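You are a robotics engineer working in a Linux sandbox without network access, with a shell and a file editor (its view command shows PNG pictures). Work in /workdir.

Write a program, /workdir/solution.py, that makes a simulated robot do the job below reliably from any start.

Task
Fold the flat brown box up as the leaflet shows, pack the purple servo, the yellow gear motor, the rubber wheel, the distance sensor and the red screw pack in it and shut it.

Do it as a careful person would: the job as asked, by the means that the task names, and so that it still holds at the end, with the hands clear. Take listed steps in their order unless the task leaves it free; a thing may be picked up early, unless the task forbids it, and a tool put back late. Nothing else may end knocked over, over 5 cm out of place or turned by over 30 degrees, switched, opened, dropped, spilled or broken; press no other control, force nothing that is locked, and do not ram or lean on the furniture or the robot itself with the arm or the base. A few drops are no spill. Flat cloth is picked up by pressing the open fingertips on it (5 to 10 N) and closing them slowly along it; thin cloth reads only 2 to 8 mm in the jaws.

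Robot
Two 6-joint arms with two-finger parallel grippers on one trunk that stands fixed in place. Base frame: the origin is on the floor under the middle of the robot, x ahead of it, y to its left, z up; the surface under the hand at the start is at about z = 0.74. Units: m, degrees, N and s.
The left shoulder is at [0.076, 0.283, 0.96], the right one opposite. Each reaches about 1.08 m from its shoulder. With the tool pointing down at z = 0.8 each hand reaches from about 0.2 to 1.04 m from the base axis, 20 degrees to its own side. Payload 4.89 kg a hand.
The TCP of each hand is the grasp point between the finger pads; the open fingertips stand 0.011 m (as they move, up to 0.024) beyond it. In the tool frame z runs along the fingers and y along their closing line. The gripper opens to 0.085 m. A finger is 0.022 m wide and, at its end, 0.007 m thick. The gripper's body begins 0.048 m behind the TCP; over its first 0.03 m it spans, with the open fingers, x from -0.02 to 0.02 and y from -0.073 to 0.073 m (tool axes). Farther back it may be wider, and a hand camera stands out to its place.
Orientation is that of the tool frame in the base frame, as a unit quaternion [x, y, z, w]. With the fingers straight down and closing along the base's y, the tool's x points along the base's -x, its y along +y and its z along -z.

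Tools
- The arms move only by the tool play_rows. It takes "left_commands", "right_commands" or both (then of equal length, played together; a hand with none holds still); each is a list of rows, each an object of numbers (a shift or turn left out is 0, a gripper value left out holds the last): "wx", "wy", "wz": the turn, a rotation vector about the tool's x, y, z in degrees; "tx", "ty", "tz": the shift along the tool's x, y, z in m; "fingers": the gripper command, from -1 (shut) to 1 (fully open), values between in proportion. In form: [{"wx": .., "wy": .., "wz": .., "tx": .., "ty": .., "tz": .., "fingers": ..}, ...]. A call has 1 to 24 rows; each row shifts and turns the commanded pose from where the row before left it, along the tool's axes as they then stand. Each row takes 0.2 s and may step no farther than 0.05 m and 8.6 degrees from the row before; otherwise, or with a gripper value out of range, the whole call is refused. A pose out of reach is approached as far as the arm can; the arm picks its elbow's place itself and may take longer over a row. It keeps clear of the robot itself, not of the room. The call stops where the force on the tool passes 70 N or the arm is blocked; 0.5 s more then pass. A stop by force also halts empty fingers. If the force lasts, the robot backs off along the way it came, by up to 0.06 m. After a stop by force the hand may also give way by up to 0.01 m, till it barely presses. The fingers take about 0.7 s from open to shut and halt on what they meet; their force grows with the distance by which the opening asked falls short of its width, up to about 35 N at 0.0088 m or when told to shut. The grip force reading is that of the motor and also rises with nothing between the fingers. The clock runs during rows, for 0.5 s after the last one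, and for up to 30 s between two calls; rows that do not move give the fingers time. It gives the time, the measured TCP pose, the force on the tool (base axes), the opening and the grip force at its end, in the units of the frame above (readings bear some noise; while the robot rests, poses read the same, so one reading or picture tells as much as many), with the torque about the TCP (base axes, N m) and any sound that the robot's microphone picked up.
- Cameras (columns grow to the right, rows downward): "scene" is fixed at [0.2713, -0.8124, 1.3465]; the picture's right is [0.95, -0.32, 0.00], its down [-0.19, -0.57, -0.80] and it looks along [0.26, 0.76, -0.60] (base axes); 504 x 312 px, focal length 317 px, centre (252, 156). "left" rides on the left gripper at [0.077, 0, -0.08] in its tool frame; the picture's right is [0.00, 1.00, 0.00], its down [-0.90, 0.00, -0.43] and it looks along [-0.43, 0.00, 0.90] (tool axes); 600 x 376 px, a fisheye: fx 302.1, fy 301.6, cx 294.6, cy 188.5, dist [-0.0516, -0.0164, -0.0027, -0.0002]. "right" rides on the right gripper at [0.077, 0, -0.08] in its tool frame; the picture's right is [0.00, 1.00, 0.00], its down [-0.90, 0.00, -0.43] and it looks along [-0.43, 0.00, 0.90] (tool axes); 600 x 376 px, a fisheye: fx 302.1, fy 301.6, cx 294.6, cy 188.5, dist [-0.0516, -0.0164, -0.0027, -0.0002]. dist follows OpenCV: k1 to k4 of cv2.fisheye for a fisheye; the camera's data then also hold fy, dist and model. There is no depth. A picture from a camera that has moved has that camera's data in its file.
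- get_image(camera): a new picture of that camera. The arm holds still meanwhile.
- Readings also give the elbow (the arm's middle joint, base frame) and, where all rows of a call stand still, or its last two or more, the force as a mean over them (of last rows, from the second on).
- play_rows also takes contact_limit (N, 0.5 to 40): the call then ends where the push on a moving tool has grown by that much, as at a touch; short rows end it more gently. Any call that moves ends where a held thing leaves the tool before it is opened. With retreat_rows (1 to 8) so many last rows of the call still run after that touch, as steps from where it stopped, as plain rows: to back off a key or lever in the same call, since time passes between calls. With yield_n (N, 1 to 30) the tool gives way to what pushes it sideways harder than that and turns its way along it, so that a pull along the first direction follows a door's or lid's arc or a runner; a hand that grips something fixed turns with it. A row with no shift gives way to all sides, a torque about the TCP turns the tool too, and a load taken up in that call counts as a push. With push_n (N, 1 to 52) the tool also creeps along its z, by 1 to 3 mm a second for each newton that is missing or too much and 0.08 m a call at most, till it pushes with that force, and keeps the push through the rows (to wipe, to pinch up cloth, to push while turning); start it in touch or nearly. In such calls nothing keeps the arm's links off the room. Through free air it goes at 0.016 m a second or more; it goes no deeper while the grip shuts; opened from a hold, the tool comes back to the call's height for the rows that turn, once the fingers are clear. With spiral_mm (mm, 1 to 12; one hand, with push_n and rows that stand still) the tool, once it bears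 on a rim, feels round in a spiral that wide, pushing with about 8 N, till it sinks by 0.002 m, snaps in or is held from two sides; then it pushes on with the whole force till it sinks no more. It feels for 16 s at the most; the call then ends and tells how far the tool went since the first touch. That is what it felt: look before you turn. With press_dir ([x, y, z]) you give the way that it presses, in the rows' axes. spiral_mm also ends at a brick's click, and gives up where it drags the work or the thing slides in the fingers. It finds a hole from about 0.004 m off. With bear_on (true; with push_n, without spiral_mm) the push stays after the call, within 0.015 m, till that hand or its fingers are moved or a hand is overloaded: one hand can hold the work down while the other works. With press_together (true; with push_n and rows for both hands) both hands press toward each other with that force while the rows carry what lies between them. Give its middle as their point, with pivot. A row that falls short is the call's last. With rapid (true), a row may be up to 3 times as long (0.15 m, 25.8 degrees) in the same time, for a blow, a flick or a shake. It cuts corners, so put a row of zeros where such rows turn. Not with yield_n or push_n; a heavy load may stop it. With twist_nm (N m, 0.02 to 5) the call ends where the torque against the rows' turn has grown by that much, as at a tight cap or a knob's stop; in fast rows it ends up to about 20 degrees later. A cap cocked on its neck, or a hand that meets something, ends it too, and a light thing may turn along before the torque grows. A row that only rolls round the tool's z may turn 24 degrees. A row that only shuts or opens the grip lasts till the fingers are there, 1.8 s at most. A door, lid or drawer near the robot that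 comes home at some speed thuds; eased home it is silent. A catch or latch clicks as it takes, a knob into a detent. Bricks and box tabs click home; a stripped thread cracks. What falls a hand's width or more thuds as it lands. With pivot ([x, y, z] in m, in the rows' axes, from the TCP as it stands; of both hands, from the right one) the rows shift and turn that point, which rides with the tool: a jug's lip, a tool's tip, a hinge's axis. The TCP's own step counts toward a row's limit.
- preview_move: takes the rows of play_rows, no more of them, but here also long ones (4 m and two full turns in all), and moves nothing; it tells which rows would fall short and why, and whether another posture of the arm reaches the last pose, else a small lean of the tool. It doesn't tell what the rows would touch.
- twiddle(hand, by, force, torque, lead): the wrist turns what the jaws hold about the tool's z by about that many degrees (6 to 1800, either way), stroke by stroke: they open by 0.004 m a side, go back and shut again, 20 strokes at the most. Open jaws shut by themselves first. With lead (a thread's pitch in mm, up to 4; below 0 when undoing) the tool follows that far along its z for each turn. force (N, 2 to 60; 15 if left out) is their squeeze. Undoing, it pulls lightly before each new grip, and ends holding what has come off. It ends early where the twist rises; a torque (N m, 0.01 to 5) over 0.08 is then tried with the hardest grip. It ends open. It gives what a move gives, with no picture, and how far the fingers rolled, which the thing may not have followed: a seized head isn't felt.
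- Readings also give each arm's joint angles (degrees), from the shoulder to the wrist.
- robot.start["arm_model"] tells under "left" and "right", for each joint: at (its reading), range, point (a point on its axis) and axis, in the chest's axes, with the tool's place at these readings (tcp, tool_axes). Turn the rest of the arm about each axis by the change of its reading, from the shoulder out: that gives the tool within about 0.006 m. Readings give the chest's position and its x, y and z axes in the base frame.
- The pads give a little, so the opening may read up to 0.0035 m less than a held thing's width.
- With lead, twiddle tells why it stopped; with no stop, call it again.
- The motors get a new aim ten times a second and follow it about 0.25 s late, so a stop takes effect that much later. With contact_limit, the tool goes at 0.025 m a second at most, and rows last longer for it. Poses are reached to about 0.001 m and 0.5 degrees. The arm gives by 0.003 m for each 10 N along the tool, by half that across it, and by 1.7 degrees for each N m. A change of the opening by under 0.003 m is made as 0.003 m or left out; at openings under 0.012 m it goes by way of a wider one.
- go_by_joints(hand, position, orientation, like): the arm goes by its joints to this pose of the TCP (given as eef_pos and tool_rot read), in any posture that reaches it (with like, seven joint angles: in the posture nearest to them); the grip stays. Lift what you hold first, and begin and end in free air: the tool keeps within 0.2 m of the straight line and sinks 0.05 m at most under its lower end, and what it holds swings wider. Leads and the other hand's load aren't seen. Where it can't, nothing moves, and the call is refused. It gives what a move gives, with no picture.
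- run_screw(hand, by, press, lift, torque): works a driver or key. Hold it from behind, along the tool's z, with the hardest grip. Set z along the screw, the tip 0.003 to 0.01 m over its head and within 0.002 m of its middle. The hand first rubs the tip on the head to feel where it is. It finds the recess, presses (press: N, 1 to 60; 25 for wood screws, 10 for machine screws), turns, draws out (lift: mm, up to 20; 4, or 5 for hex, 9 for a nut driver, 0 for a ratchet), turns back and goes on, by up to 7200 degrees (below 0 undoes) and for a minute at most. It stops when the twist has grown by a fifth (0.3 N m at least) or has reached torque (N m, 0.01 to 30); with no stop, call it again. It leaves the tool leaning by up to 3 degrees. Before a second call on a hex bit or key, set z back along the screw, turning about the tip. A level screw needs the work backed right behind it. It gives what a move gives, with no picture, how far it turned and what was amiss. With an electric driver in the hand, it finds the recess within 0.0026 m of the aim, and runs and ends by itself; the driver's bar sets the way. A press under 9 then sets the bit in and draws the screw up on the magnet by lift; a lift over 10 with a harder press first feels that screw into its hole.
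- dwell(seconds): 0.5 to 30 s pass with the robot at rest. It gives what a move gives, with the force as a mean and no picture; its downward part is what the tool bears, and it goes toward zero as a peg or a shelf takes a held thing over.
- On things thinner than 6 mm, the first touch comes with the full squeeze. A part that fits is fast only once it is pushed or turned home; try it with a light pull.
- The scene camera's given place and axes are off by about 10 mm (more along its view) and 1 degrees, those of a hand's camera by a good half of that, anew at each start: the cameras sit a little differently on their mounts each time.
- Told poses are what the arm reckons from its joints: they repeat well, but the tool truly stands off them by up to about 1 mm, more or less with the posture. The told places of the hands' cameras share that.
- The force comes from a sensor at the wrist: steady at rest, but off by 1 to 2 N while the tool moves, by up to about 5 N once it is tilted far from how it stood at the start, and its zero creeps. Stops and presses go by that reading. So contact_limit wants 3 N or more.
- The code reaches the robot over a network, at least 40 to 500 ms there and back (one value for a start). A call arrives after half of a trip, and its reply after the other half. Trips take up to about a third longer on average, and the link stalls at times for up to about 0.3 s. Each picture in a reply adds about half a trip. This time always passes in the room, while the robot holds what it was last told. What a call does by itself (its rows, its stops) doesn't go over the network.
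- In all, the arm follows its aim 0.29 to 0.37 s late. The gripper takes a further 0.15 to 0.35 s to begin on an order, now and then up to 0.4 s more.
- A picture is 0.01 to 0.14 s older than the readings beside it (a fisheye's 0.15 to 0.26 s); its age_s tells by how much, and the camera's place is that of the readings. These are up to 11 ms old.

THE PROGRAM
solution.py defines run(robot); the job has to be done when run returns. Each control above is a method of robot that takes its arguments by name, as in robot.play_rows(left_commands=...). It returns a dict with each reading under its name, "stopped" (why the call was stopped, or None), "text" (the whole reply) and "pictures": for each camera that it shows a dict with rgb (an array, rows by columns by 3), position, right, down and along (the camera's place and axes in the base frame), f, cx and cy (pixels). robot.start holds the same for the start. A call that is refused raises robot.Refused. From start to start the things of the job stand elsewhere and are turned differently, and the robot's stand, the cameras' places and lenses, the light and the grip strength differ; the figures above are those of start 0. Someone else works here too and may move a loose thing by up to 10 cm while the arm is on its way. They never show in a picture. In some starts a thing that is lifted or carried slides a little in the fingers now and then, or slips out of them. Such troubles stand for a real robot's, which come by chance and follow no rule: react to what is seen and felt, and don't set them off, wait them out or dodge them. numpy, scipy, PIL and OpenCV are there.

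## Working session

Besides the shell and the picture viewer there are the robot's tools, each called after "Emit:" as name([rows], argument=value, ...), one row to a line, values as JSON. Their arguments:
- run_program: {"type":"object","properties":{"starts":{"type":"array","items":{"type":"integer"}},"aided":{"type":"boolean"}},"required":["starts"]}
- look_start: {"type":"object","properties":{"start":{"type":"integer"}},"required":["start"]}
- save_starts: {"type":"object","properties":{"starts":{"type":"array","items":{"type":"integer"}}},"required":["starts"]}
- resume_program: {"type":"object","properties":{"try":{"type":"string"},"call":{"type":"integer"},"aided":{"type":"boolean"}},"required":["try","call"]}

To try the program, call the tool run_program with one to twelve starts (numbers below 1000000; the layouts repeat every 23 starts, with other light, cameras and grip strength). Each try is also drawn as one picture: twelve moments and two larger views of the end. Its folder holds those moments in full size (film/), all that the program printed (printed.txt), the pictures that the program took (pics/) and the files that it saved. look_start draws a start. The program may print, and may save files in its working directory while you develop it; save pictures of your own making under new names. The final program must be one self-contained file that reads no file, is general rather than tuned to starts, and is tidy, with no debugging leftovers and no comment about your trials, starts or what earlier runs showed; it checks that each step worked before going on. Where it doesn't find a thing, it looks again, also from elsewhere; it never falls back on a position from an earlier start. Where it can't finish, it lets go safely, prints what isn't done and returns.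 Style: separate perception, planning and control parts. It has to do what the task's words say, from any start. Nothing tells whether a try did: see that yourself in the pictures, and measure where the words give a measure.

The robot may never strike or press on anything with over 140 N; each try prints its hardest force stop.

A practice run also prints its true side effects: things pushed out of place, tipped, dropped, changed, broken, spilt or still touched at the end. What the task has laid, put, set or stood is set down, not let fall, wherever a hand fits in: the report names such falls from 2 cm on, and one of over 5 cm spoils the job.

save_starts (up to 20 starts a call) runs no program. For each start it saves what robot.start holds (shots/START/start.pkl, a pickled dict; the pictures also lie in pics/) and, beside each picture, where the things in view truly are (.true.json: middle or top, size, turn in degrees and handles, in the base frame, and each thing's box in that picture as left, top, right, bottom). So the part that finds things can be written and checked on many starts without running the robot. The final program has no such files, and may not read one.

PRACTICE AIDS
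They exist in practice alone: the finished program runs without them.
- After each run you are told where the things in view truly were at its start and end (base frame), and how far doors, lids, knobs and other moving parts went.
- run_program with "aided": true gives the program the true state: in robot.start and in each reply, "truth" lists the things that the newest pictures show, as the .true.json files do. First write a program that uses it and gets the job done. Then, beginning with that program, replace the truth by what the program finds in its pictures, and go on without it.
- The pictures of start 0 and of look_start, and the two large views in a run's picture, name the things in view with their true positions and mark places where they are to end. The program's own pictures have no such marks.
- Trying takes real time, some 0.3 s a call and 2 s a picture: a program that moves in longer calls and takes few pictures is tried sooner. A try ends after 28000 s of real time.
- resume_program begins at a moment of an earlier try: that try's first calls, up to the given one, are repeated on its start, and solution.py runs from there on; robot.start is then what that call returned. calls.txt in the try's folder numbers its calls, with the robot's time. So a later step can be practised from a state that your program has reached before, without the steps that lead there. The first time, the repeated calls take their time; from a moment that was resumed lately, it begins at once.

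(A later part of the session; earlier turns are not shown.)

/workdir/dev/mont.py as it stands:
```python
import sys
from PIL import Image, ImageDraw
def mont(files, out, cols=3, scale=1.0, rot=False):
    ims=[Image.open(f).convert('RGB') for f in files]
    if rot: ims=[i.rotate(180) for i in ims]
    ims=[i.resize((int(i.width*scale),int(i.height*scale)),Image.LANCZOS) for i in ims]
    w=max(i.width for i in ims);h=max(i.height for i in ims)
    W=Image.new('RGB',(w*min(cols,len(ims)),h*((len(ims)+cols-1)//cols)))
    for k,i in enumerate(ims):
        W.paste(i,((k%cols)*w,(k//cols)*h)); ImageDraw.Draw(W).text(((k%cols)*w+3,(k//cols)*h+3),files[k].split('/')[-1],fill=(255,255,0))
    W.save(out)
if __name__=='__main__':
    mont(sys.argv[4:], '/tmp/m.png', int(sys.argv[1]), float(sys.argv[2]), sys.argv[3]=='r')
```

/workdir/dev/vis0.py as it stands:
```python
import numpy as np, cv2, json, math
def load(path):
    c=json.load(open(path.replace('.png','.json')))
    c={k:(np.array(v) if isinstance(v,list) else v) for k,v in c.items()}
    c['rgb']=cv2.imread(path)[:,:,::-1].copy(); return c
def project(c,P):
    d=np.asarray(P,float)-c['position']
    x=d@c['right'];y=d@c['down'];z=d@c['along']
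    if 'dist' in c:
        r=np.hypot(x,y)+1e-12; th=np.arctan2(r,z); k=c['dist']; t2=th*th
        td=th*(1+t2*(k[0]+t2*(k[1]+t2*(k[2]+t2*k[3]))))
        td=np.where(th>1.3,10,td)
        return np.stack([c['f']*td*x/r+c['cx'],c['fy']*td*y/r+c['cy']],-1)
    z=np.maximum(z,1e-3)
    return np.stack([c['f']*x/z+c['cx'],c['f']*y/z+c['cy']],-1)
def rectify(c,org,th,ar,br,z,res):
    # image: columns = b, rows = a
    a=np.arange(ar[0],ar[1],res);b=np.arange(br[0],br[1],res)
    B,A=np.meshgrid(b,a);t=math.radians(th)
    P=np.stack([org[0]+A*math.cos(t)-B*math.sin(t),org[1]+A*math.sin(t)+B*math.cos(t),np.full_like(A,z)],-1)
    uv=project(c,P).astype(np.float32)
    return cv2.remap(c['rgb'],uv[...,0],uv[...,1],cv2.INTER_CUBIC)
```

View /tmp/a.png

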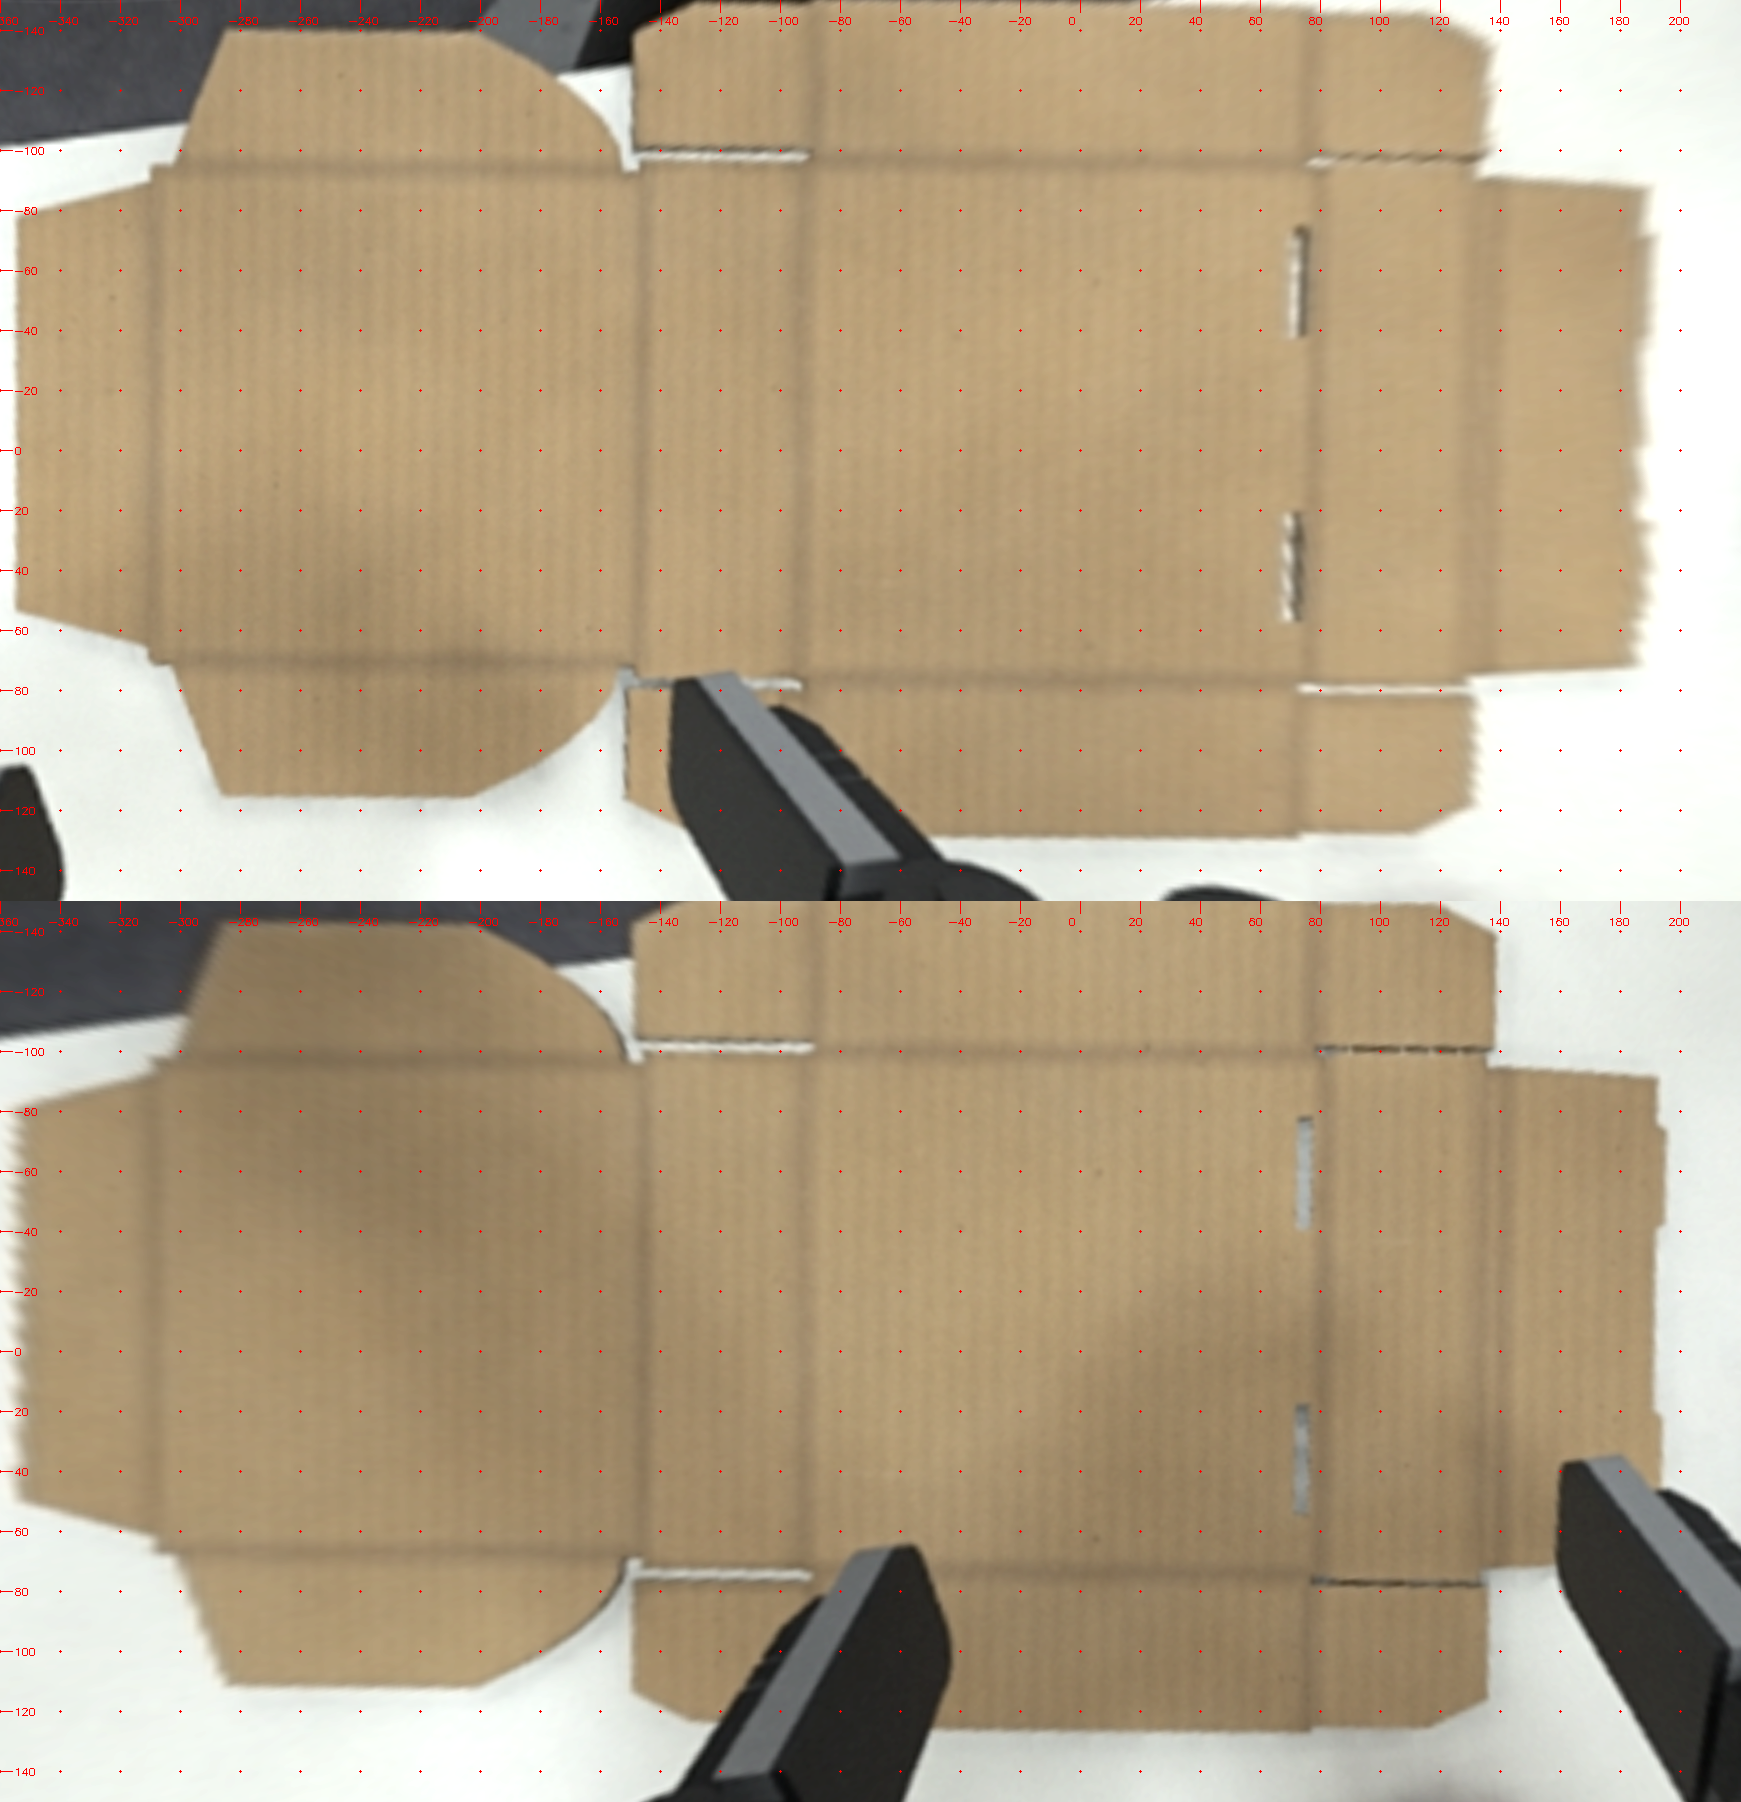

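```bash
cd /workdir/dev; cat > base1.py <<'E'
import math, time, pickle, json
import numpy as np
import cv2
from scipy.spatial.transform import Rotation as Rot, Slerp
np.set_printoptions(suppress=True, linewidth=200)
DOWN = np.array([[-1., 0, 0], [0, 1, 0], [0, 0, -1]])
X, Y, Z = np.eye(3)
def rot(axis, deg):
    a = np.array(axis, float); return Rot.from_rotvec(a / np.linalg.norm(a) * math.radians(deg)).as_matrix()
def pose_of(r, h):
    return np.array(r[h + '_eef_pos']), Rot.from_quat(r[h + '_tool_rot']).as_matrix()
def rows_to(p0, R0, p1, R1, step=0.04, turn=8.0, n=None, fingers=None):
    rv = Rot.from_matrix(R0.T @ R1).as_rotvec()
    if n is None:
        n = max(1, math.ceil(np.linalg.norm(p1 - p0) / step - 1e-6), math.ceil(math.degrees(np.linalg.norm(rv)) / turn))
    rows = []; R = R0
    for i in range(n):
        t = R.T @ (p1 - p0) / n; w = np.degrees(rv) / n
        row = dict(tx=t[0], ty=t[1], tz=t[2], wx=w[0], wy=w[1], wz=w[2])
        if fingers is not None: row['fingers'] = fingers
        rows.append({k: float(v) for k, v in row.items()})
        R = R @ Rot.from_rotvec(rv / n).as_matrix()
    return rows
TIP = 0.024
class Bot:
    """all in box frame, mm, fingertip coordinates; z=0 table"""
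    def __init__(s, robot, org=(0.423, -0.108), th=-7.93):
        s.robot = robot; s.r = robot.start
        s.o = np.array([org[0], org[1], 0.74]); s.B = rot(Z, th)
    def pose(s, h): return pose_of(s.r, h)
    def tip(s, h):
        p, R = s.pose(h)
        return s.B.T @ (p + R[:, 2] * TIP - s.o) * 1000, s.B.T @ R
    def tcp(s, t, R):
        R = s.B @ R
        return s.o + s.B @ np.array(t, float) / 1000 - R[:, 2] * TIP, R
    def show(s, h, tag=''):
        print(f"{tag} t={s.r['t']} {h} tip", s.tip(h)[0].round(1), 'F', (s.B.T @ s.r[h + '_force']).round(1), 'gap', s.r[h + '_finger_gap'], s.r['stopped'] or '', [l for l in s.r['text'].split('\n') if not l.startswith(('t:', 'left', 'right', 'chest'))])
    def path(s, h, pts, step=40, fingers=None, still=0, quiet=False, **kw):
        p0, R0 = s.pose(h); rows = []
        for w in pts:
            p1, R1 = s.tcp(w[0], w[1])
            rows += rows_to(p0, R0, p1, R1, step=step / 1000, fingers=w[2] if len(w) > 2 else fingers); p0, R0 = p1, R1
        rows += [{}] * still
        for i in range(0, len(rows), 24):
            s.r = s.robot.play_rows(**{h + '_commands': rows[i:i + 24]}, **kw)
            if s.r['stopped']: break
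        if not quiet: s.show(h, 'to ' + str(np.round(pts[-1][0], 1)))
        return s.r
    def move(s, h, t, R=None, **kw):
        return s.path(h, [(t, s.tip(h)[1] if R is None else R)], **kw)
    def rel(s, h, d, **kw):
        return s.move(h, s.tip(h)[0] + d, **kw)
    def grip(s, h, g):
        s.r = s.robot.play_rows(**{h + '_commands': [{'fingers': g}]}); s.show(h, 'grip')
    def hold(s, h, n=15):
        R = s.pose(h)[1]
        s.r = s.robot.play_rows(**{h + '_commands': [{}] * 8}, push_n=n, press_dir=[float(v) for v in R.T @ -Z], bear_on=True); s.show(h, 'hold')
    def pic(s, cam):
        r = s.robot.get_image(camera=cam)
        if 'truth' in r:
            print('  ', cam, [(t['name'][15:], t['now']) for t in r['truth'] if 'now' in t], [(t['centre'], t['yaw'], t['tilt']) for t in r['truth'] if t['name'] == 'flat brown box'])
        return r
def hand(yaw, lean=0, toward=0):
    """camera toward azimuth yaw; wrist leaning by lean toward azimuth 'toward'"""
    d = rot(Z, toward) @ X
    return rot(np.cross(Z, d), lean) @ rot(Z, yaw + 180) @ DOWN
E
cat > e2.py <<'E'
def run(robot):
    b = Bot(robot)
    Rh = hand(270, 25, 225)
    b.move('right', [-20, -30, 200], hand(180), fingers=-1)
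    b.move('right', [-20, -30, 30], Rh)
    for i in range(2):
        b.r = robot.play_rows(right_commands=[{}]); b.show('right', 'zero')
    b.move('right', [-20, -30, 10], Rh)
    b.hold('right', 15)
    print(b.r['text'])
    Rl = hand(90)
    b.move('left', [155, 40, 150], Rl, fingers=-1)
    b.move('left', [155, 40, 10], Rl)
    b.pic('left'); b.pic('scene')
    b.move('left', [155, 40, -5], Rl, step=0.7, contact_limit=3)
    print(b.r['text'])
    z = b.tip('left')[0][2]
    b.move('left', [152, 40, z + 1], Rl)
    b.move('left', [140, 40, z + 1], Rl, step=0.5, contact_limit=3)
    print(b.r['text'])
    b.r = robot.dwell(seconds=0.5); b.show('left'); b.show('right')
    b.pic('left')
E
cat base1.py e2.py > ../solution.py
```

```text
(no output)
```

Emit:
run_program(starts=[0], aided=true)

```text
start 0: the program ran to its end; ended at 26 s after 15 calls; force stops 0; side effects: spares is still touched; spares left side is still touched; picture: runs/004_start0/film.png
truly, at the start (base frame, m): flat brown box middle [0.423, -0.108, 0.741], turned 172.0 degrees; purple servo middle [0.495, 0.162, 0.75], turned 114.0 degrees; flat brown box inside top [0.423, -0.11, 0.743], turned 172.0 degrees; yellow gear motor middle [0.727, 0.214, 0.749], turned 131.0 degrees; rubber wheel middle [0.597, 0.21, 0.749], turned 67.0 degrees; distance sensor middle [0.707, 0.032, 0.749], turned -121.0 degrees; red screw pack middle [0.629, -0.004, 0.749], turned 67.0 degrees; box leaflet middle [0.817, -0.257, 0.873], turned -87.0 degrees; flat brown box left back ear middle [0.519, -0.235, 0.741], turned to 0.0 degrees (shut 90.0, open 0.0); flat brown box left side middle [0.535, -0.124, 0.741], turned to -0.0 degrees (shut 90.0, open 0.0); flat brown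 box left lid wing middle [0.494, -0.345, 0.741], turned to 0.0 degrees (shut 90.0, open 0.0); flat brown box left front ear middle [0.551, -0.013, 0.741], turned to -0.0 degrees (shut 90.0, open 0.0); flat brown box back wall middle [0.407, -0.221, 0.741], turned to -0.0 degrees (shut 90.0, open 0.0); flat brown box lid middle [0.392, -0.327, 0.741], turned to 0.0 degrees (shut 90.0, open 0.0); flat brown box inner wall middle [0.447, 0.063, 0.741], turned to -0.0 degrees (shut 90.0, open 0.0); flat brown box lid flap middle [0.378, -0.43, 0.741], turned to 0.0 degrees (shut 90.0, open 0.0)
truly, at the end (base frame, m): flat brown box middle [0.423, -0.108, 0.741], turned 172.0 degrees; purple servo middle [0.495, 0.162, 0.75], turned 114.0 degrees; flat brown box inside top [0.423, -0.11, 0.743], turned 172.0 degrees; rubber wheel middle [0.597, 0.21, 0.749], turned 67.0 degrees; distance sensor middle [0.707, 0.032, 0.749], turned -121.0 degrees; red screw pack middle [0.629, -0.004, 0.749], turned 67.0 degrees; flat brown box left side middle [0.535, -0.124, 0.741], turned to -0.0 degrees (shut 90.0, open 0.0); flat brown box left front ear middle [0.551, -0.012, 0.741], turned to -0.0 degrees (shut 90.0, open 0.0); flat brown box back wall middle [0.408, -0.22, 0.741], turned to 0.0 degrees (shut 90.0, open 0.0); flat brown box right side middle [0.311, -0.093, 0.742], turned to 0.0 degrees (shut 90.0, open 0.0); flat brown box right back ear middle [0.296, -0.204, 0.742], turned to 0.0 degrees (shut 90.0, open 0.0); flat brown box front wall middle [0.439, 0.004, 0.741], turned to -0.0 degrees (shut 90.0, open 0.0); flat brown box left back ear middle [0.52, -0.235, 0.741], turned to 0.0 degrees (shut 90.0, open 0.0); flat brown box wall top middle [0.443, 0.033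, 0.742], turned to -0.0 degrees (shut 90.0, open 0.0); flat brown box lid middle [0.393, -0.327, 0.742], turned to -0.0 degrees (shut 90.0, open 0.0); flat brown box inner wall middle [0.447, 0.063, 0.742], turned to -0.0 degrees (shut 90.0, open 0.0)
truly, parts that move: flat brown box left back ear turns from 90 (shut) to 0 (open) degrees: 0 at the start, 0 to 0 on the way, 0 at the end; flat brown box left side turns from 90 (shut) to 0 (open) degrees: -0 at the start, -0 to -0 on the way, -0 at the end; flat brown box left lid wing turns from 90 (shut) to 0 (open) degrees: 0 at the start, 0 to 0 on the way, 0 at the end; flat brown box left front ear turns from 90 (shut) to 0 (open) degrees: -0 at the start, -0 to -0 on the way, -0 at the end; flat brown box back wall turns from 90 (shut) to 0 (open) degrees: -0 at the start, -0 to -0 on the way, 0 at the end; flat brown box lid turns from 90 (shut) to 0 (open) degrees: 0 at the start, 0 to 0 on the way, -0 at the end; flat brown box inner wall turns from 90 (shut) to 0 (open) degrees: -0 at the start, -0 to -0 on the way, -0 at the end; flat brown box lid flap turns from 90 (shut) to 0 (open) degrees: 0 at the start, 0 to 0 on the way, 0 at the end
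_tool_rot: [-0.641, 0.736, -0.014, 0.218]
right_force: [-1.3, -0.1, 14.7]
right_still pressing with: 15
right_ft_torque: [-0.07, -0.07, 0.01]
right_finger_gap: 0.0
right_grasp_force: 28.0
right_joint angles: [17.1, 27.2, 0.0, 150.6, 201.6, 81.6, -63.3]
right_elbow: [0.2439, -0.3562, 1.3379]
left joints allow a turn about the tool's z of: [110.0, -240.0]
chest position: [-0.0003, 0.0, 0.9599]
chest axes: [[1.0, 0.0, 0.0002], [0.0, 1.0, -0.0001], [-0.0002, 0.0001, 1.0]]
stopped in row 17 (left hand): the force on the tool changed by as much as was asked; the commanded pose now lies on the row's line, as far along as the tool got
to [152.   40.    1.3] t=20.5 left tip [152.   39.8   1.7] F [ 0.1  0.1 -0.3] gap 0.0  []
to [140.   40.    1.3] t=24.8 left tip [143.9  39.7   2.4] F [ 0.  -0.2  2. ] gap 0.0 stopped in row 19 (left hand): the force on the tool changed by as much as was asked; the commanded pose now lies on the row's line, as far along as the tool got ["stopped in row 19 (left hand): the force on the tool changed by as much as was asked; the commanded pose now lies on the row's line, as far along as the tool got"]
t: 24.8
left_eef_pos: [0.5711, -0.0886, 0.7664]
left_tool_rot: [0.752, 0.659, -0.001, -0.002]
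left_force: [0.0, -0.2, 2.0]
left_ft_torque: [0.04, -0.01, -0.01]
left_finger_gap: 0.0
left_grasp_force: 27.9
left_joint angles: [34.1, 45.9, 0.0, 83.2, 128.8, 90.0, -63.5]
left_elbow: [0.309, 0.2431, 1.2561]
right_eef_pos: [0.3903, -0.1411, 0.7677]
right_tool_rot: [-0.641, 0.736, -0.014, 0.218]
right_force: [-1.2, -0.4, 14.6]
right_still pressing with: 15
right_ft_torque: [-0.02, -0.07, 0.03]
right_finger_gap: 0.0
right_grasp_force: 28.0
right_joint angles: [17.1, 27.2, 0.0, 150.6, 201.6, 81.6, -63.3]
right_elbow: [0.2439, -0.3562, 1.3379]
left joints allow a turn about the tool's z of: [110.0, -230.0]
chest position: [-0.0003, 0.0, 0.9599]
chest axes: [[1.0, 0.0, 0.0003], [0.0, 1.0, -0.0001], [-0.0003, 0.0001, 1.0]]
stopped in row 19 (left hand): the force on the tool changed by as much as was asked; the commanded pose now lies on the row's line, as far along as the tool got
 t=25.9 left tip [143.9  39.7   2.4] F [-0.3 -0.2  2.2] gap 0.0  []
 t=25.9 right tip [-20.6 -30.    6. ] F [-0.9 -0.2 14.8] gap 0.0  []
   left [('left side', -0.0), ('left front ear', -0.0), ('back wall', 0.0), ('right side', 0.0), ('right back ear', 0.0), ('front wall', -0.0), ('left back ear', 0.0), ('wall top', -0.0), ('lid', -0.0)] [([0.423, -0.108, 0.741], 172.0, 0)]
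```

```bash
cd /workdir; grep -v '^\(left\|right\|chest\)[_ ]' runs/004_start0/printed.txt | cut -c1-250; cat runs/004_start0/calls.txt
```

```text
to [-20 -30 200] t=2.5 right tip [-20.3 -30.  199.9] F [0.4 0.4 0.2] gap 0.0  []
to [-20 -30  30] t=5.6 right tip [-19.7 -30.6  30.4] F [-0.6 -0.2 -0.3] gap 0.0  []
zero t=6.5 right tip [-19.8 -30.4  30.3] F [-0.5 -0.5  0.1] gap 0.0  []
zero t=7.3 right tip [-19.8 -30.5  30.3] F [-0.6 -0.3 -0.1] gap 0.0  []
to [-20 -30  10] t=8.2 right tip [-20.4 -29.6   9.6] F [-0.2 -0.   0. ] gap 0.0  []
hold t=10.5 right tip [-20.7 -30.1   5.9] F [-1.7 -0.7 16.9] gap 0.0  []
t: 10.5
to [155  40 150] t=14.0 left tip [155.1  39.6 149.4] F [-0.7 -0.3 -0.5] gap 0.0  []
to [155  40  10] t=15.5 left tip [155.4  40.5  10.3] F [-0.1 -0.4 -0.2] gap 0.0  []
   left [('left side', 0.0), ('back wall', 0.0), ('left front ear', -0.0), ('right side', 0.0), ('right back ear', 0.0), ('front wall', -0.0), ('left back ear', 0.0), ('right front ear', -0.0), ('wall top', -0.0)] [([0.423, -0.108, 0.741], 172.0, 0)]
   scene [('left side', 0.0), ('back wall', 0.0), ('left front ear', -0.0), ('right side', 0.0), ('right back ear', 0.0), ('front wall', -0.0), ('left back ear', 0.0), ('wall top', -0.0), ('lid', -0.0)] [([0.423, -0.108, 0.741], 172.0, 0)]
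to [155  40  -5] t=19.6 left tip [155.6  40.3   0.3] F [-0.3 -0.2  0.3] gap 0.0 stopped in row 17 (left hand): the force on the tool changed by as much as was asked; the commanded pose now lies on the row's line, as far along as the tool got ["stoppe
t: 19.6
stopped in row 17 (left hand): the force on the tool changed by as much as was asked; the commanded pose now lies on the row's line, as far along as the tool got
to [152.   40.    1.3] t=20.5 left tip [152.   39.8   1.7] F [ 0.1  0.1 -0.3] gap 0.0  []
to [140.   40.    1.3] t=24.8 left tip [143.9  39.7   2.4] F [ 0.  -0.2  2. ] gap 0.0 stopped in row 19 (left hand): the force on the tool changed by as much as was asked; the commanded pose now lies on the row's line, as far along as the tool got ["
t: 24.8
stopped in row 19 (left hand): the force on the tool changed by as much as was asked; the commanded pose now lies on the row's line, as far along as the tool got
 t=25.9 left tip [143.9  39.7   2.4] F [-0.3 -0.2  2.2] gap 0.0  []
 t=25.9 right tip [-20.6 -30.    6. ] F [-0.9 -0.2 14.8] gap 0.0  []
   left [('left side', -0.0), ('left front ear', -0.0), ('back wall', 0.0), ('right side', 0.0), ('right back ear', 0.0), ('front wall', -0.0), ('left back ear', 0.0), ('wall top', -0.0), ('lid', -0.0)] [([0.423, -0.108, 0.741], 172.0, 0)]
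1 2.5 s play_rows
2 5.6 s play_rows
3 6.5 s play_rows
4 7.3 s play_rows
5 8.2 s play_rows
6 10.5 s play_rows
7 14.0 s play_rows
8 15.5 s play_rows
9 15.6 s get_image
10 15.6 s get_image
11 19.6 s play_rows
12 20.5 s play_rows
13 24.8 s play_rows
14 25.9 s dwell
15 25.9 s get_image
```

View /workdir/runs/004_start0/film.png

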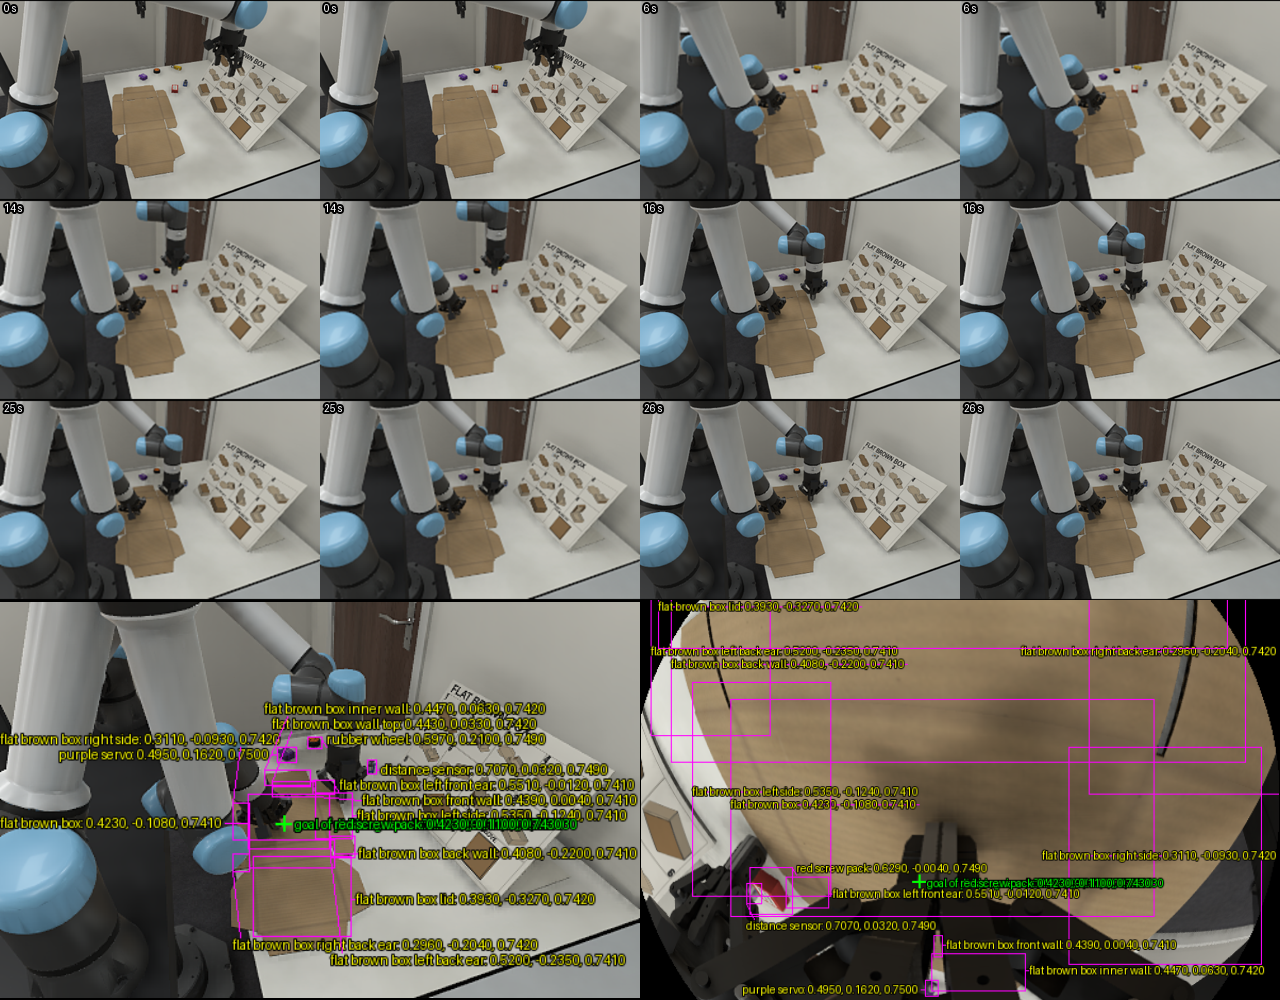

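```bash
cd /workdir/dev; cat > e3.py <<'E'
def run(robot):
    b = Bot(robot, org=(0,0), th=0)
    # right hand is the model; left camera looks along -y, horizontally
    b.move('right', [500, -150, 200], hand(180), fingers=-1)
    # camera axes in tool: along=(-.43,0,.9)
    Rl = hand(90, 90-25.5, 90)
    print(Rl, Rl @ np.array([-.43,0,.9]))
    b.move('left', [500, 150, 250], hand(90), fingers=1)
    for dist, zc in ((170, 215), (260, 260)):
        campos = np.array([500, -150 + dist, zc])
        tip = campos - Rl @ np.array([77, 0, -80 - 24])
        b.move('left', tip, Rl)
        for yaw in (180, 270):
            b.move('right', [500, -150, 200], hand(yaw), fingers=-1)
            b.pic('left')
            if yaw == 180 or dist>200:
                b.grip('right', 1); b.pic('left'); 
                b.grip('right', 0); b.pic('left'); b.grip('right', -1)
        b.move('right', [500, -150, 200], hand(180), fingers=-1)
    b.pic('right')
E
cat base1.py e3.py > ../solution.py
```

```text
(no output)
```

Emit:
run_program(starts=[4])

```text
start 4: the program ran to its end; ended at 41 s after 30 calls; force stops 0; side effects: none; picture: runs/005_start4/film.png
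truly, at the start (base frame, m): flat brown box middle [0.739, -0.155, 0.741], turned 168.0 degrees; purple servo middle [0.604, 0.093, 0.75], turned -44.0 degrees; flat brown box inside top [0.738, -0.157, 0.743], turned 168.0 degrees; yellow gear motor middle [0.983, -0.015, 0.749], turned 12.0 degrees; rubber wheel middle [0.709, 0.099, 0.749], turned -69.0 degrees; distance sensor middle [0.938, -0.117, 0.749], turned -22.0 degrees; red screw pack middle [0.782, 0.116, 0.749], turned -60.0 degrees; flat brown box right back ear middle [0.604, -0.241, 0.741], turned to 0.0 degrees (shut 90.0, open 0.0); flat brown box right lid wing middle [0.59, -0.353, 0.741], turned to 0.0 degrees (shut 90.0, open 0.0); flat brown box right side middle [0.628, -0.131, 0.741], turned to -0.0 degrees (shut 90.0, open 0.0); flat brown box back wall middle [0.714, -0.266, 0.741], turned to -0.0 degrees (shut 90.0, open 0.0); flat brown box lid middle [0.691, -0.371, 0.741], turned to 0.0 degrees (shut 90.0, open 0.0); flat brown box lid flap middle [0.669, -0.472, 0.741], turned to 0.0 degrees (shut 90.0, open 0.0); flat brown box right front ear middle [0.652, -0.021, 0.741], turned to -0.0 degrees (shut 90.0, open 0.0); flat brown box inner wall middle [0.776, 0.013, 0.741], turned to -0.0 degrees (shut 90.0, open 0.0); flat brown box left back ear middle [0.825, -0.29, 0.741], turned to 0.0 degrees (shut 90.0, open 0.0)
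truly, at the end (base frame, m): flat brown box middle [0.739, -0.155, 0.741], turned 168.0 degrees; purple servo middle [0.604, 0.093, 0.75], turned -44.0 degrees; flat brown box inside top [0.738, -0.157, 0.743], turned 168.0 degrees; yellow gear motor middle [0.983, -0.015, 0.749], turned 12.0 degrees; rubber wheel middle [0.709, 0.099, 0.749], turned -69.0 degrees; distance sensor middle [0.938, -0.117, 0.749], turned -22.0 degrees; red screw pack middle [0.782, 0.116, 0.749], turned -60.0 degrees; flat brown box right side middle [0.628, -0.131, 0.741], turned to -0.0 degrees (shut 90.0, open 0.0); flat brown box right back ear middle [0.604, -0.241, 0.741], turned to 0.0 degrees (shut 90.0, open 0.0); flat brown box right front ear middle [0.652, -0.021, 0.741], turned to -0.0 degrees (shut 90.0, open 0.0); flat brown box right lid wing middle [0.59, -0.353, 0.741], turned to 0.0 degrees (shut 90.0, open 0.0); flat brown box back wall middle [0.714, -0.266, 0.741], turned to -0.0 degrees (shut 90.0, open 0.0); flat brown box front wall middle [0.763, -0.045, 0.741], turned to -0.0 degrees (shut 90.0, open 0.0); flat brown box lid middle [0.691, -0.371, 0.741], turned to 0.0 degrees (shut 90.0, open 0.0); flat brown box wall top middle [0.769, -0.015, 0.741], turned to -0.0 degrees (shut 90.0, open 0.0); flat brown box inner wall middle [0.776, 0.013, 0.741], turned to -0.0 degrees (shut 90.0, open 0.0)
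truly, parts that move: flat brown box right back ear turns from 90 (shut) to 0 (open) degrees: 0 at the start, 0 to 0 on the way, 0 at the end; flat brown box right lid wing turns from 90 (shut) to 0 (open) degrees: 0 at the start, 0 to 0 on the way, 0 at the end; flat brown box right side turns from 90 (shut) to 0 (open) degrees: -0 at the start, -0 to -0 on the way, -0 at the end; flat brown box back wall turns from 90 (shut) to 0 (open) degrees: -0 at the start, -0 to -0 on the way, -0 at the end; flat brown box lid turns from 90 (shut) to 0 (open) degrees: 0 at the start, 0 to 0 on the way, 0 at the end; flat brown box lid flap turns from 90 (shut) to 0 (open) degrees: 0 at the start, 0 to 0 on the way, 0 at the end; flat brown box right front ear turns from 90 (shut) to 0 (open) degrees: -0 at the start, -0 to -0 on the way, -0 at the end; flat brown box inner wall turns from 90 (shut) to 0 (open) degrees: -0 at the start, -0 to -0 on the way, -0 at the end
to [ 500 -150  200] t=1.5 right tip [ 499.9 -149.6  199.4] F [-0.1  0.2  0. ] gap 0.0  []
[[ 0.          1.         -0.        ]
 [ 0.4305111  -0.         -0.90258528]
 [-0.90258528  0.         -0.4305111 ]] [-0.         -0.99744653  0.00065169]
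to [500 150 250] t=4.6 left tip [499.7 149.5 250.3] F [ 1.  -0.2  0. ] gap 0.0853  []
to [ 500.  -107.   239.7] t=7.2 left tip [ 500.1 -106.3  239.3] F [2.5 2.4 2.5] gap 0.0853  []
to [ 500 -150  200] t=8.1 right tip [ 500.6 -150.2  199.7] F [-0.2  0.  -0.2] gap 0.0  []
grip t=10.5 right tip [ 500.4 -149.9  200.6] F [-0.1  0.2 -0.3] gap 0.0853  []
grip t=12.3 right tip [ 500.4 -149.9  200.6] F [-0.3 -0.3 -0.2] gap 0.0424  []
grip t=14.0 right tip [ 500.4 -149.9  200.7] F [-0.2 -0.1 -0.5] gap 0.0  []
to [ 500 -150  200] t=17.2 right tip [ 500.8 -150.3  199.6] F [-0.1  0.5 -0.2] gap 0.0  []
to [ 500 -150  200] t=20.6 right tip [ 499.  -149.3  199. ] F [-0.2  0.   0.2] gap 0.0  []
to [500.  -17.  284.7] t=21.9 left tip [499.5 -17.7 284.8] F [2.3 1.8 2.2] gap 0.0853  []
to [ 500 -150  200] t=22.9 right tip [ 499.8 -150.5  200.2] F [0.  0.1 0. ] gap 0.0  []
grip t=25.0 right tip [ 500.1 -150.7  200.2] F [ 0.2  0.  -0.2] gap 0.0848  []
grip t=26.8 right tip [ 500.1 -150.7  200.1] F [0.  0.2 0.1] gap 0.0424  []
grip t=29.2 right tip [ 500.1 -150.7  200.2] F [-0.1  0.2 -0.1] gap 0.0  []
to [ 500 -150  200] t=32.3 right tip [ 499.6 -150.1  200.1] F [ 0.2  0.2 -0.3] gap 0.0  []
grip t=34.3 right tip [ 499.6 -150.1  200.2] F [0.1 0.2 0.1] gap 0.0848  []
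grip t=36.0 right tip [ 499.6 -150.1  200.2] F [0.2 0.3 0. ] gap 0.0424  []
grip t=37.9 right tip [ 499.6 -150.1  200.2] F [ 0.1 -0.1  0.3] gap 0.0  []
to [ 500 -150  200] t=41.0 right tip [ 499.7 -150.   200.5] F [ 0.2 -0.1  0.3] gap 0.0  []
```

```bash
cd /workdir/runs/005_start4/pics; ls *left.png; python3 /workdir/dev/mont.py 3 1.1 r $(ls *left.png | tail -n +2 | head -9)
```

```text
000_left.png
006_left.png
008_left.png
011_left.png
014_left.png
020_left.png
022_left.png
024_left.png
028_left.png
031_left.png
033_left.png
```

View /tmp/m.png

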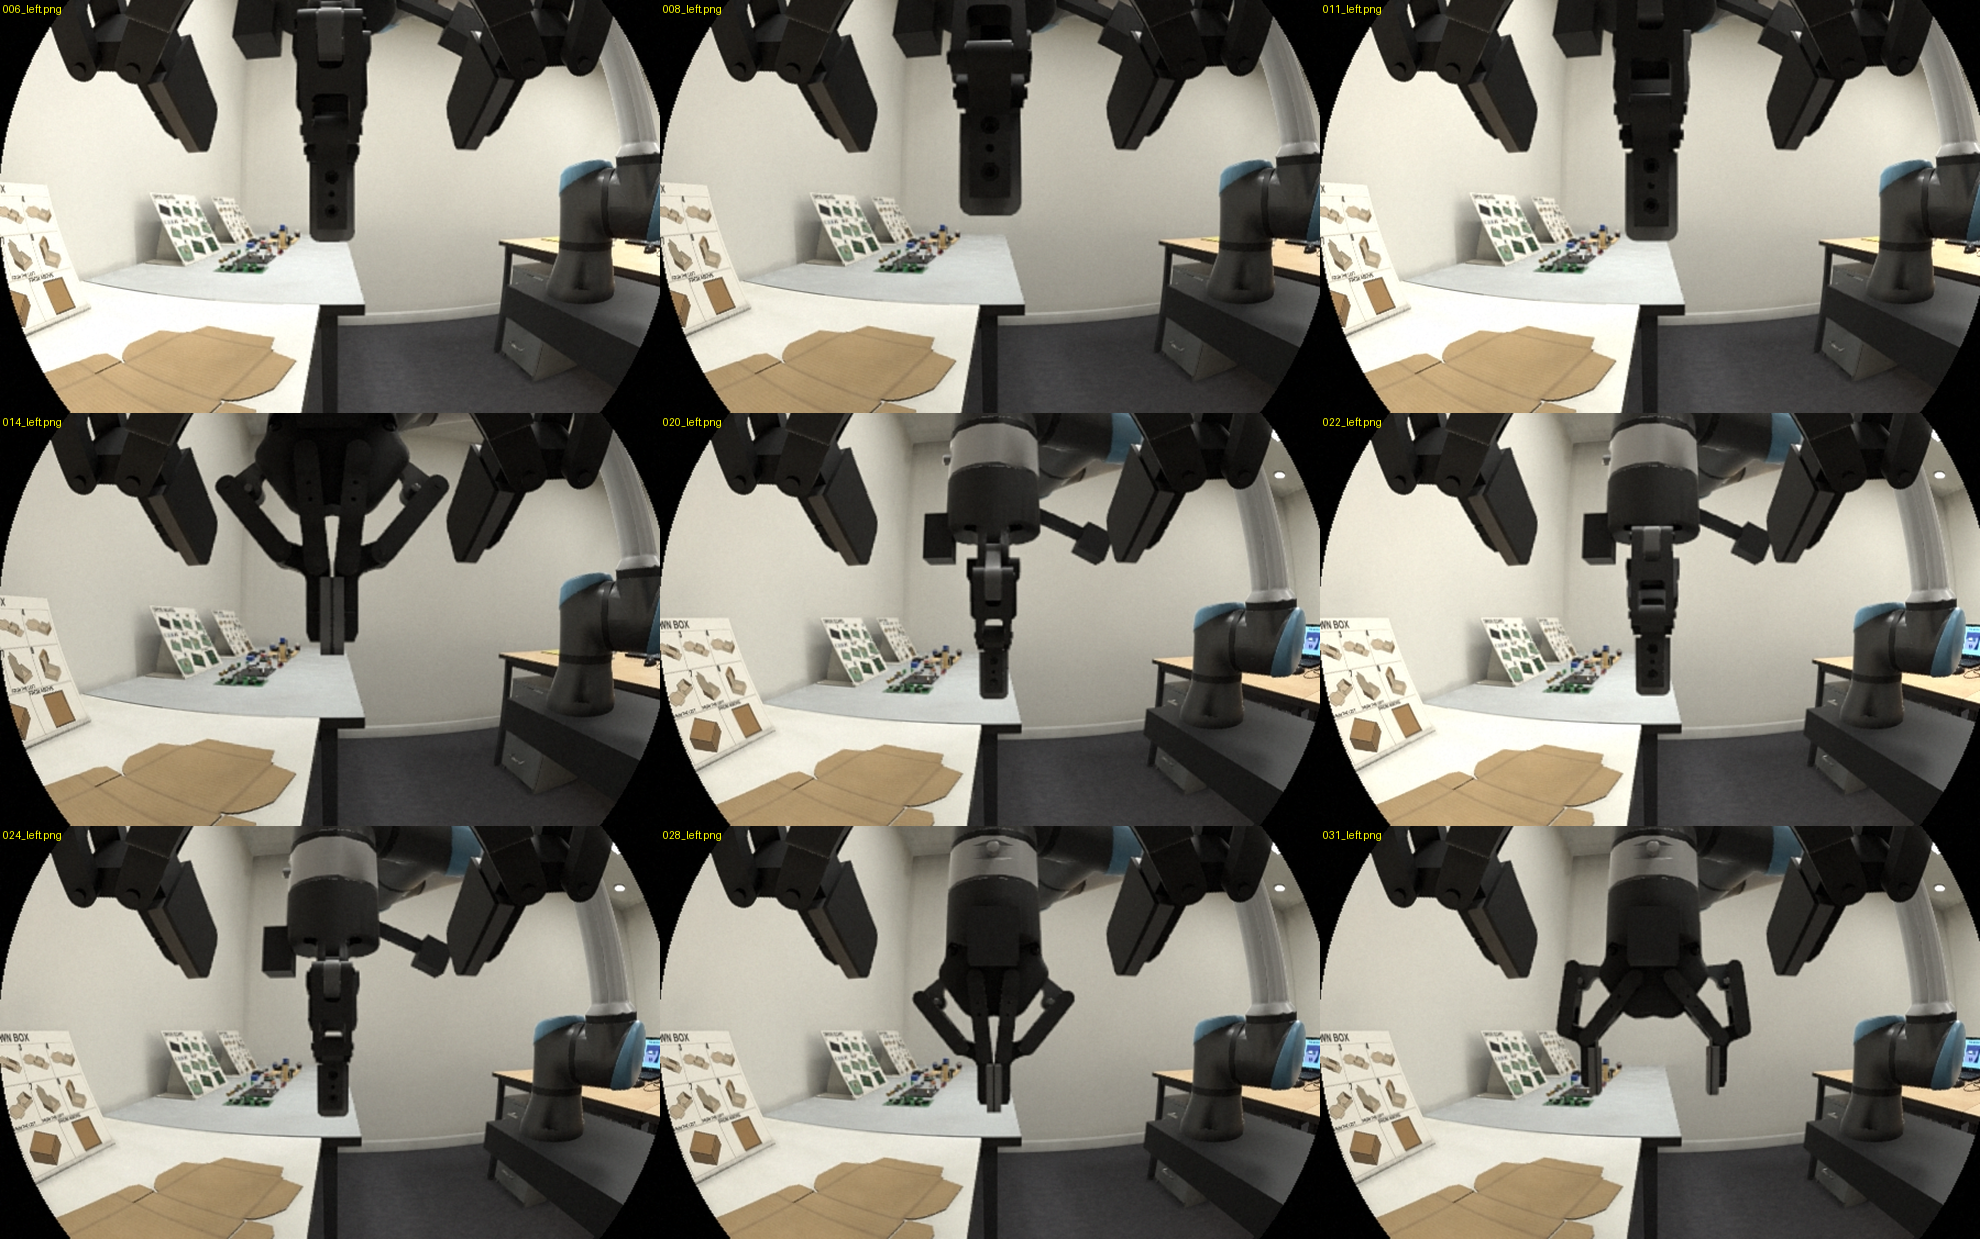

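```bash
cd /workdir/dev; python3 - <<'E'
from vis0 import *
ims=[]
res=0.0003
for n,tipx in [('014',0),('020',0),('028',0),('033',0),('031',0)]:
    c=load(f'/workdir/runs/005_start4/pics/{n}_left.png')
    xs=np.arange(0.40 if n!='020' else 0.39,0.60,res)[::-1]; zs=np.arange(0.93,1.15,res)[::-1]
    if n!='020': xs=np.arange(0.415,0.585,res)[::-1]
    Xg,Zg=np.meshgrid(xs,zs)
    P=np.stack([Xg,np.full_like(Xg,-0.15),Zg],-1)
    uv=project(c,P).astype(np.float32)
    im=cv2.remap(c['rgb'],uv[...,0],uv[...,1],cv2.INTER_CUBIC)
    im=(255*(im/255.)**0.5).astype(np.uint8)
    for x in range(400,600,10):
        for z in range(940,1150,10):
            u=int((xs[0]-x/1000)/res);v=int((zs[0]-z/1000)/res)
            cv2.circle(im,(u,v),2 if x%50==0 and (z-940)%50==0 else 1,(255,0,0),-1)
    ims.append(im)
a=np.hstack(ims[:3]);b=np.hstack(ims[3:])
W=np.zeros((a.shape[0]*2,a.shape[1],3),np.uint8);W[:a.shape[0]]=a;W[a.shape[0]:,:b.shape[1]]=b
cv2.imwrite('/tmp/a.png',W[:,:,::-1])
E
```

```text
(no output)
```

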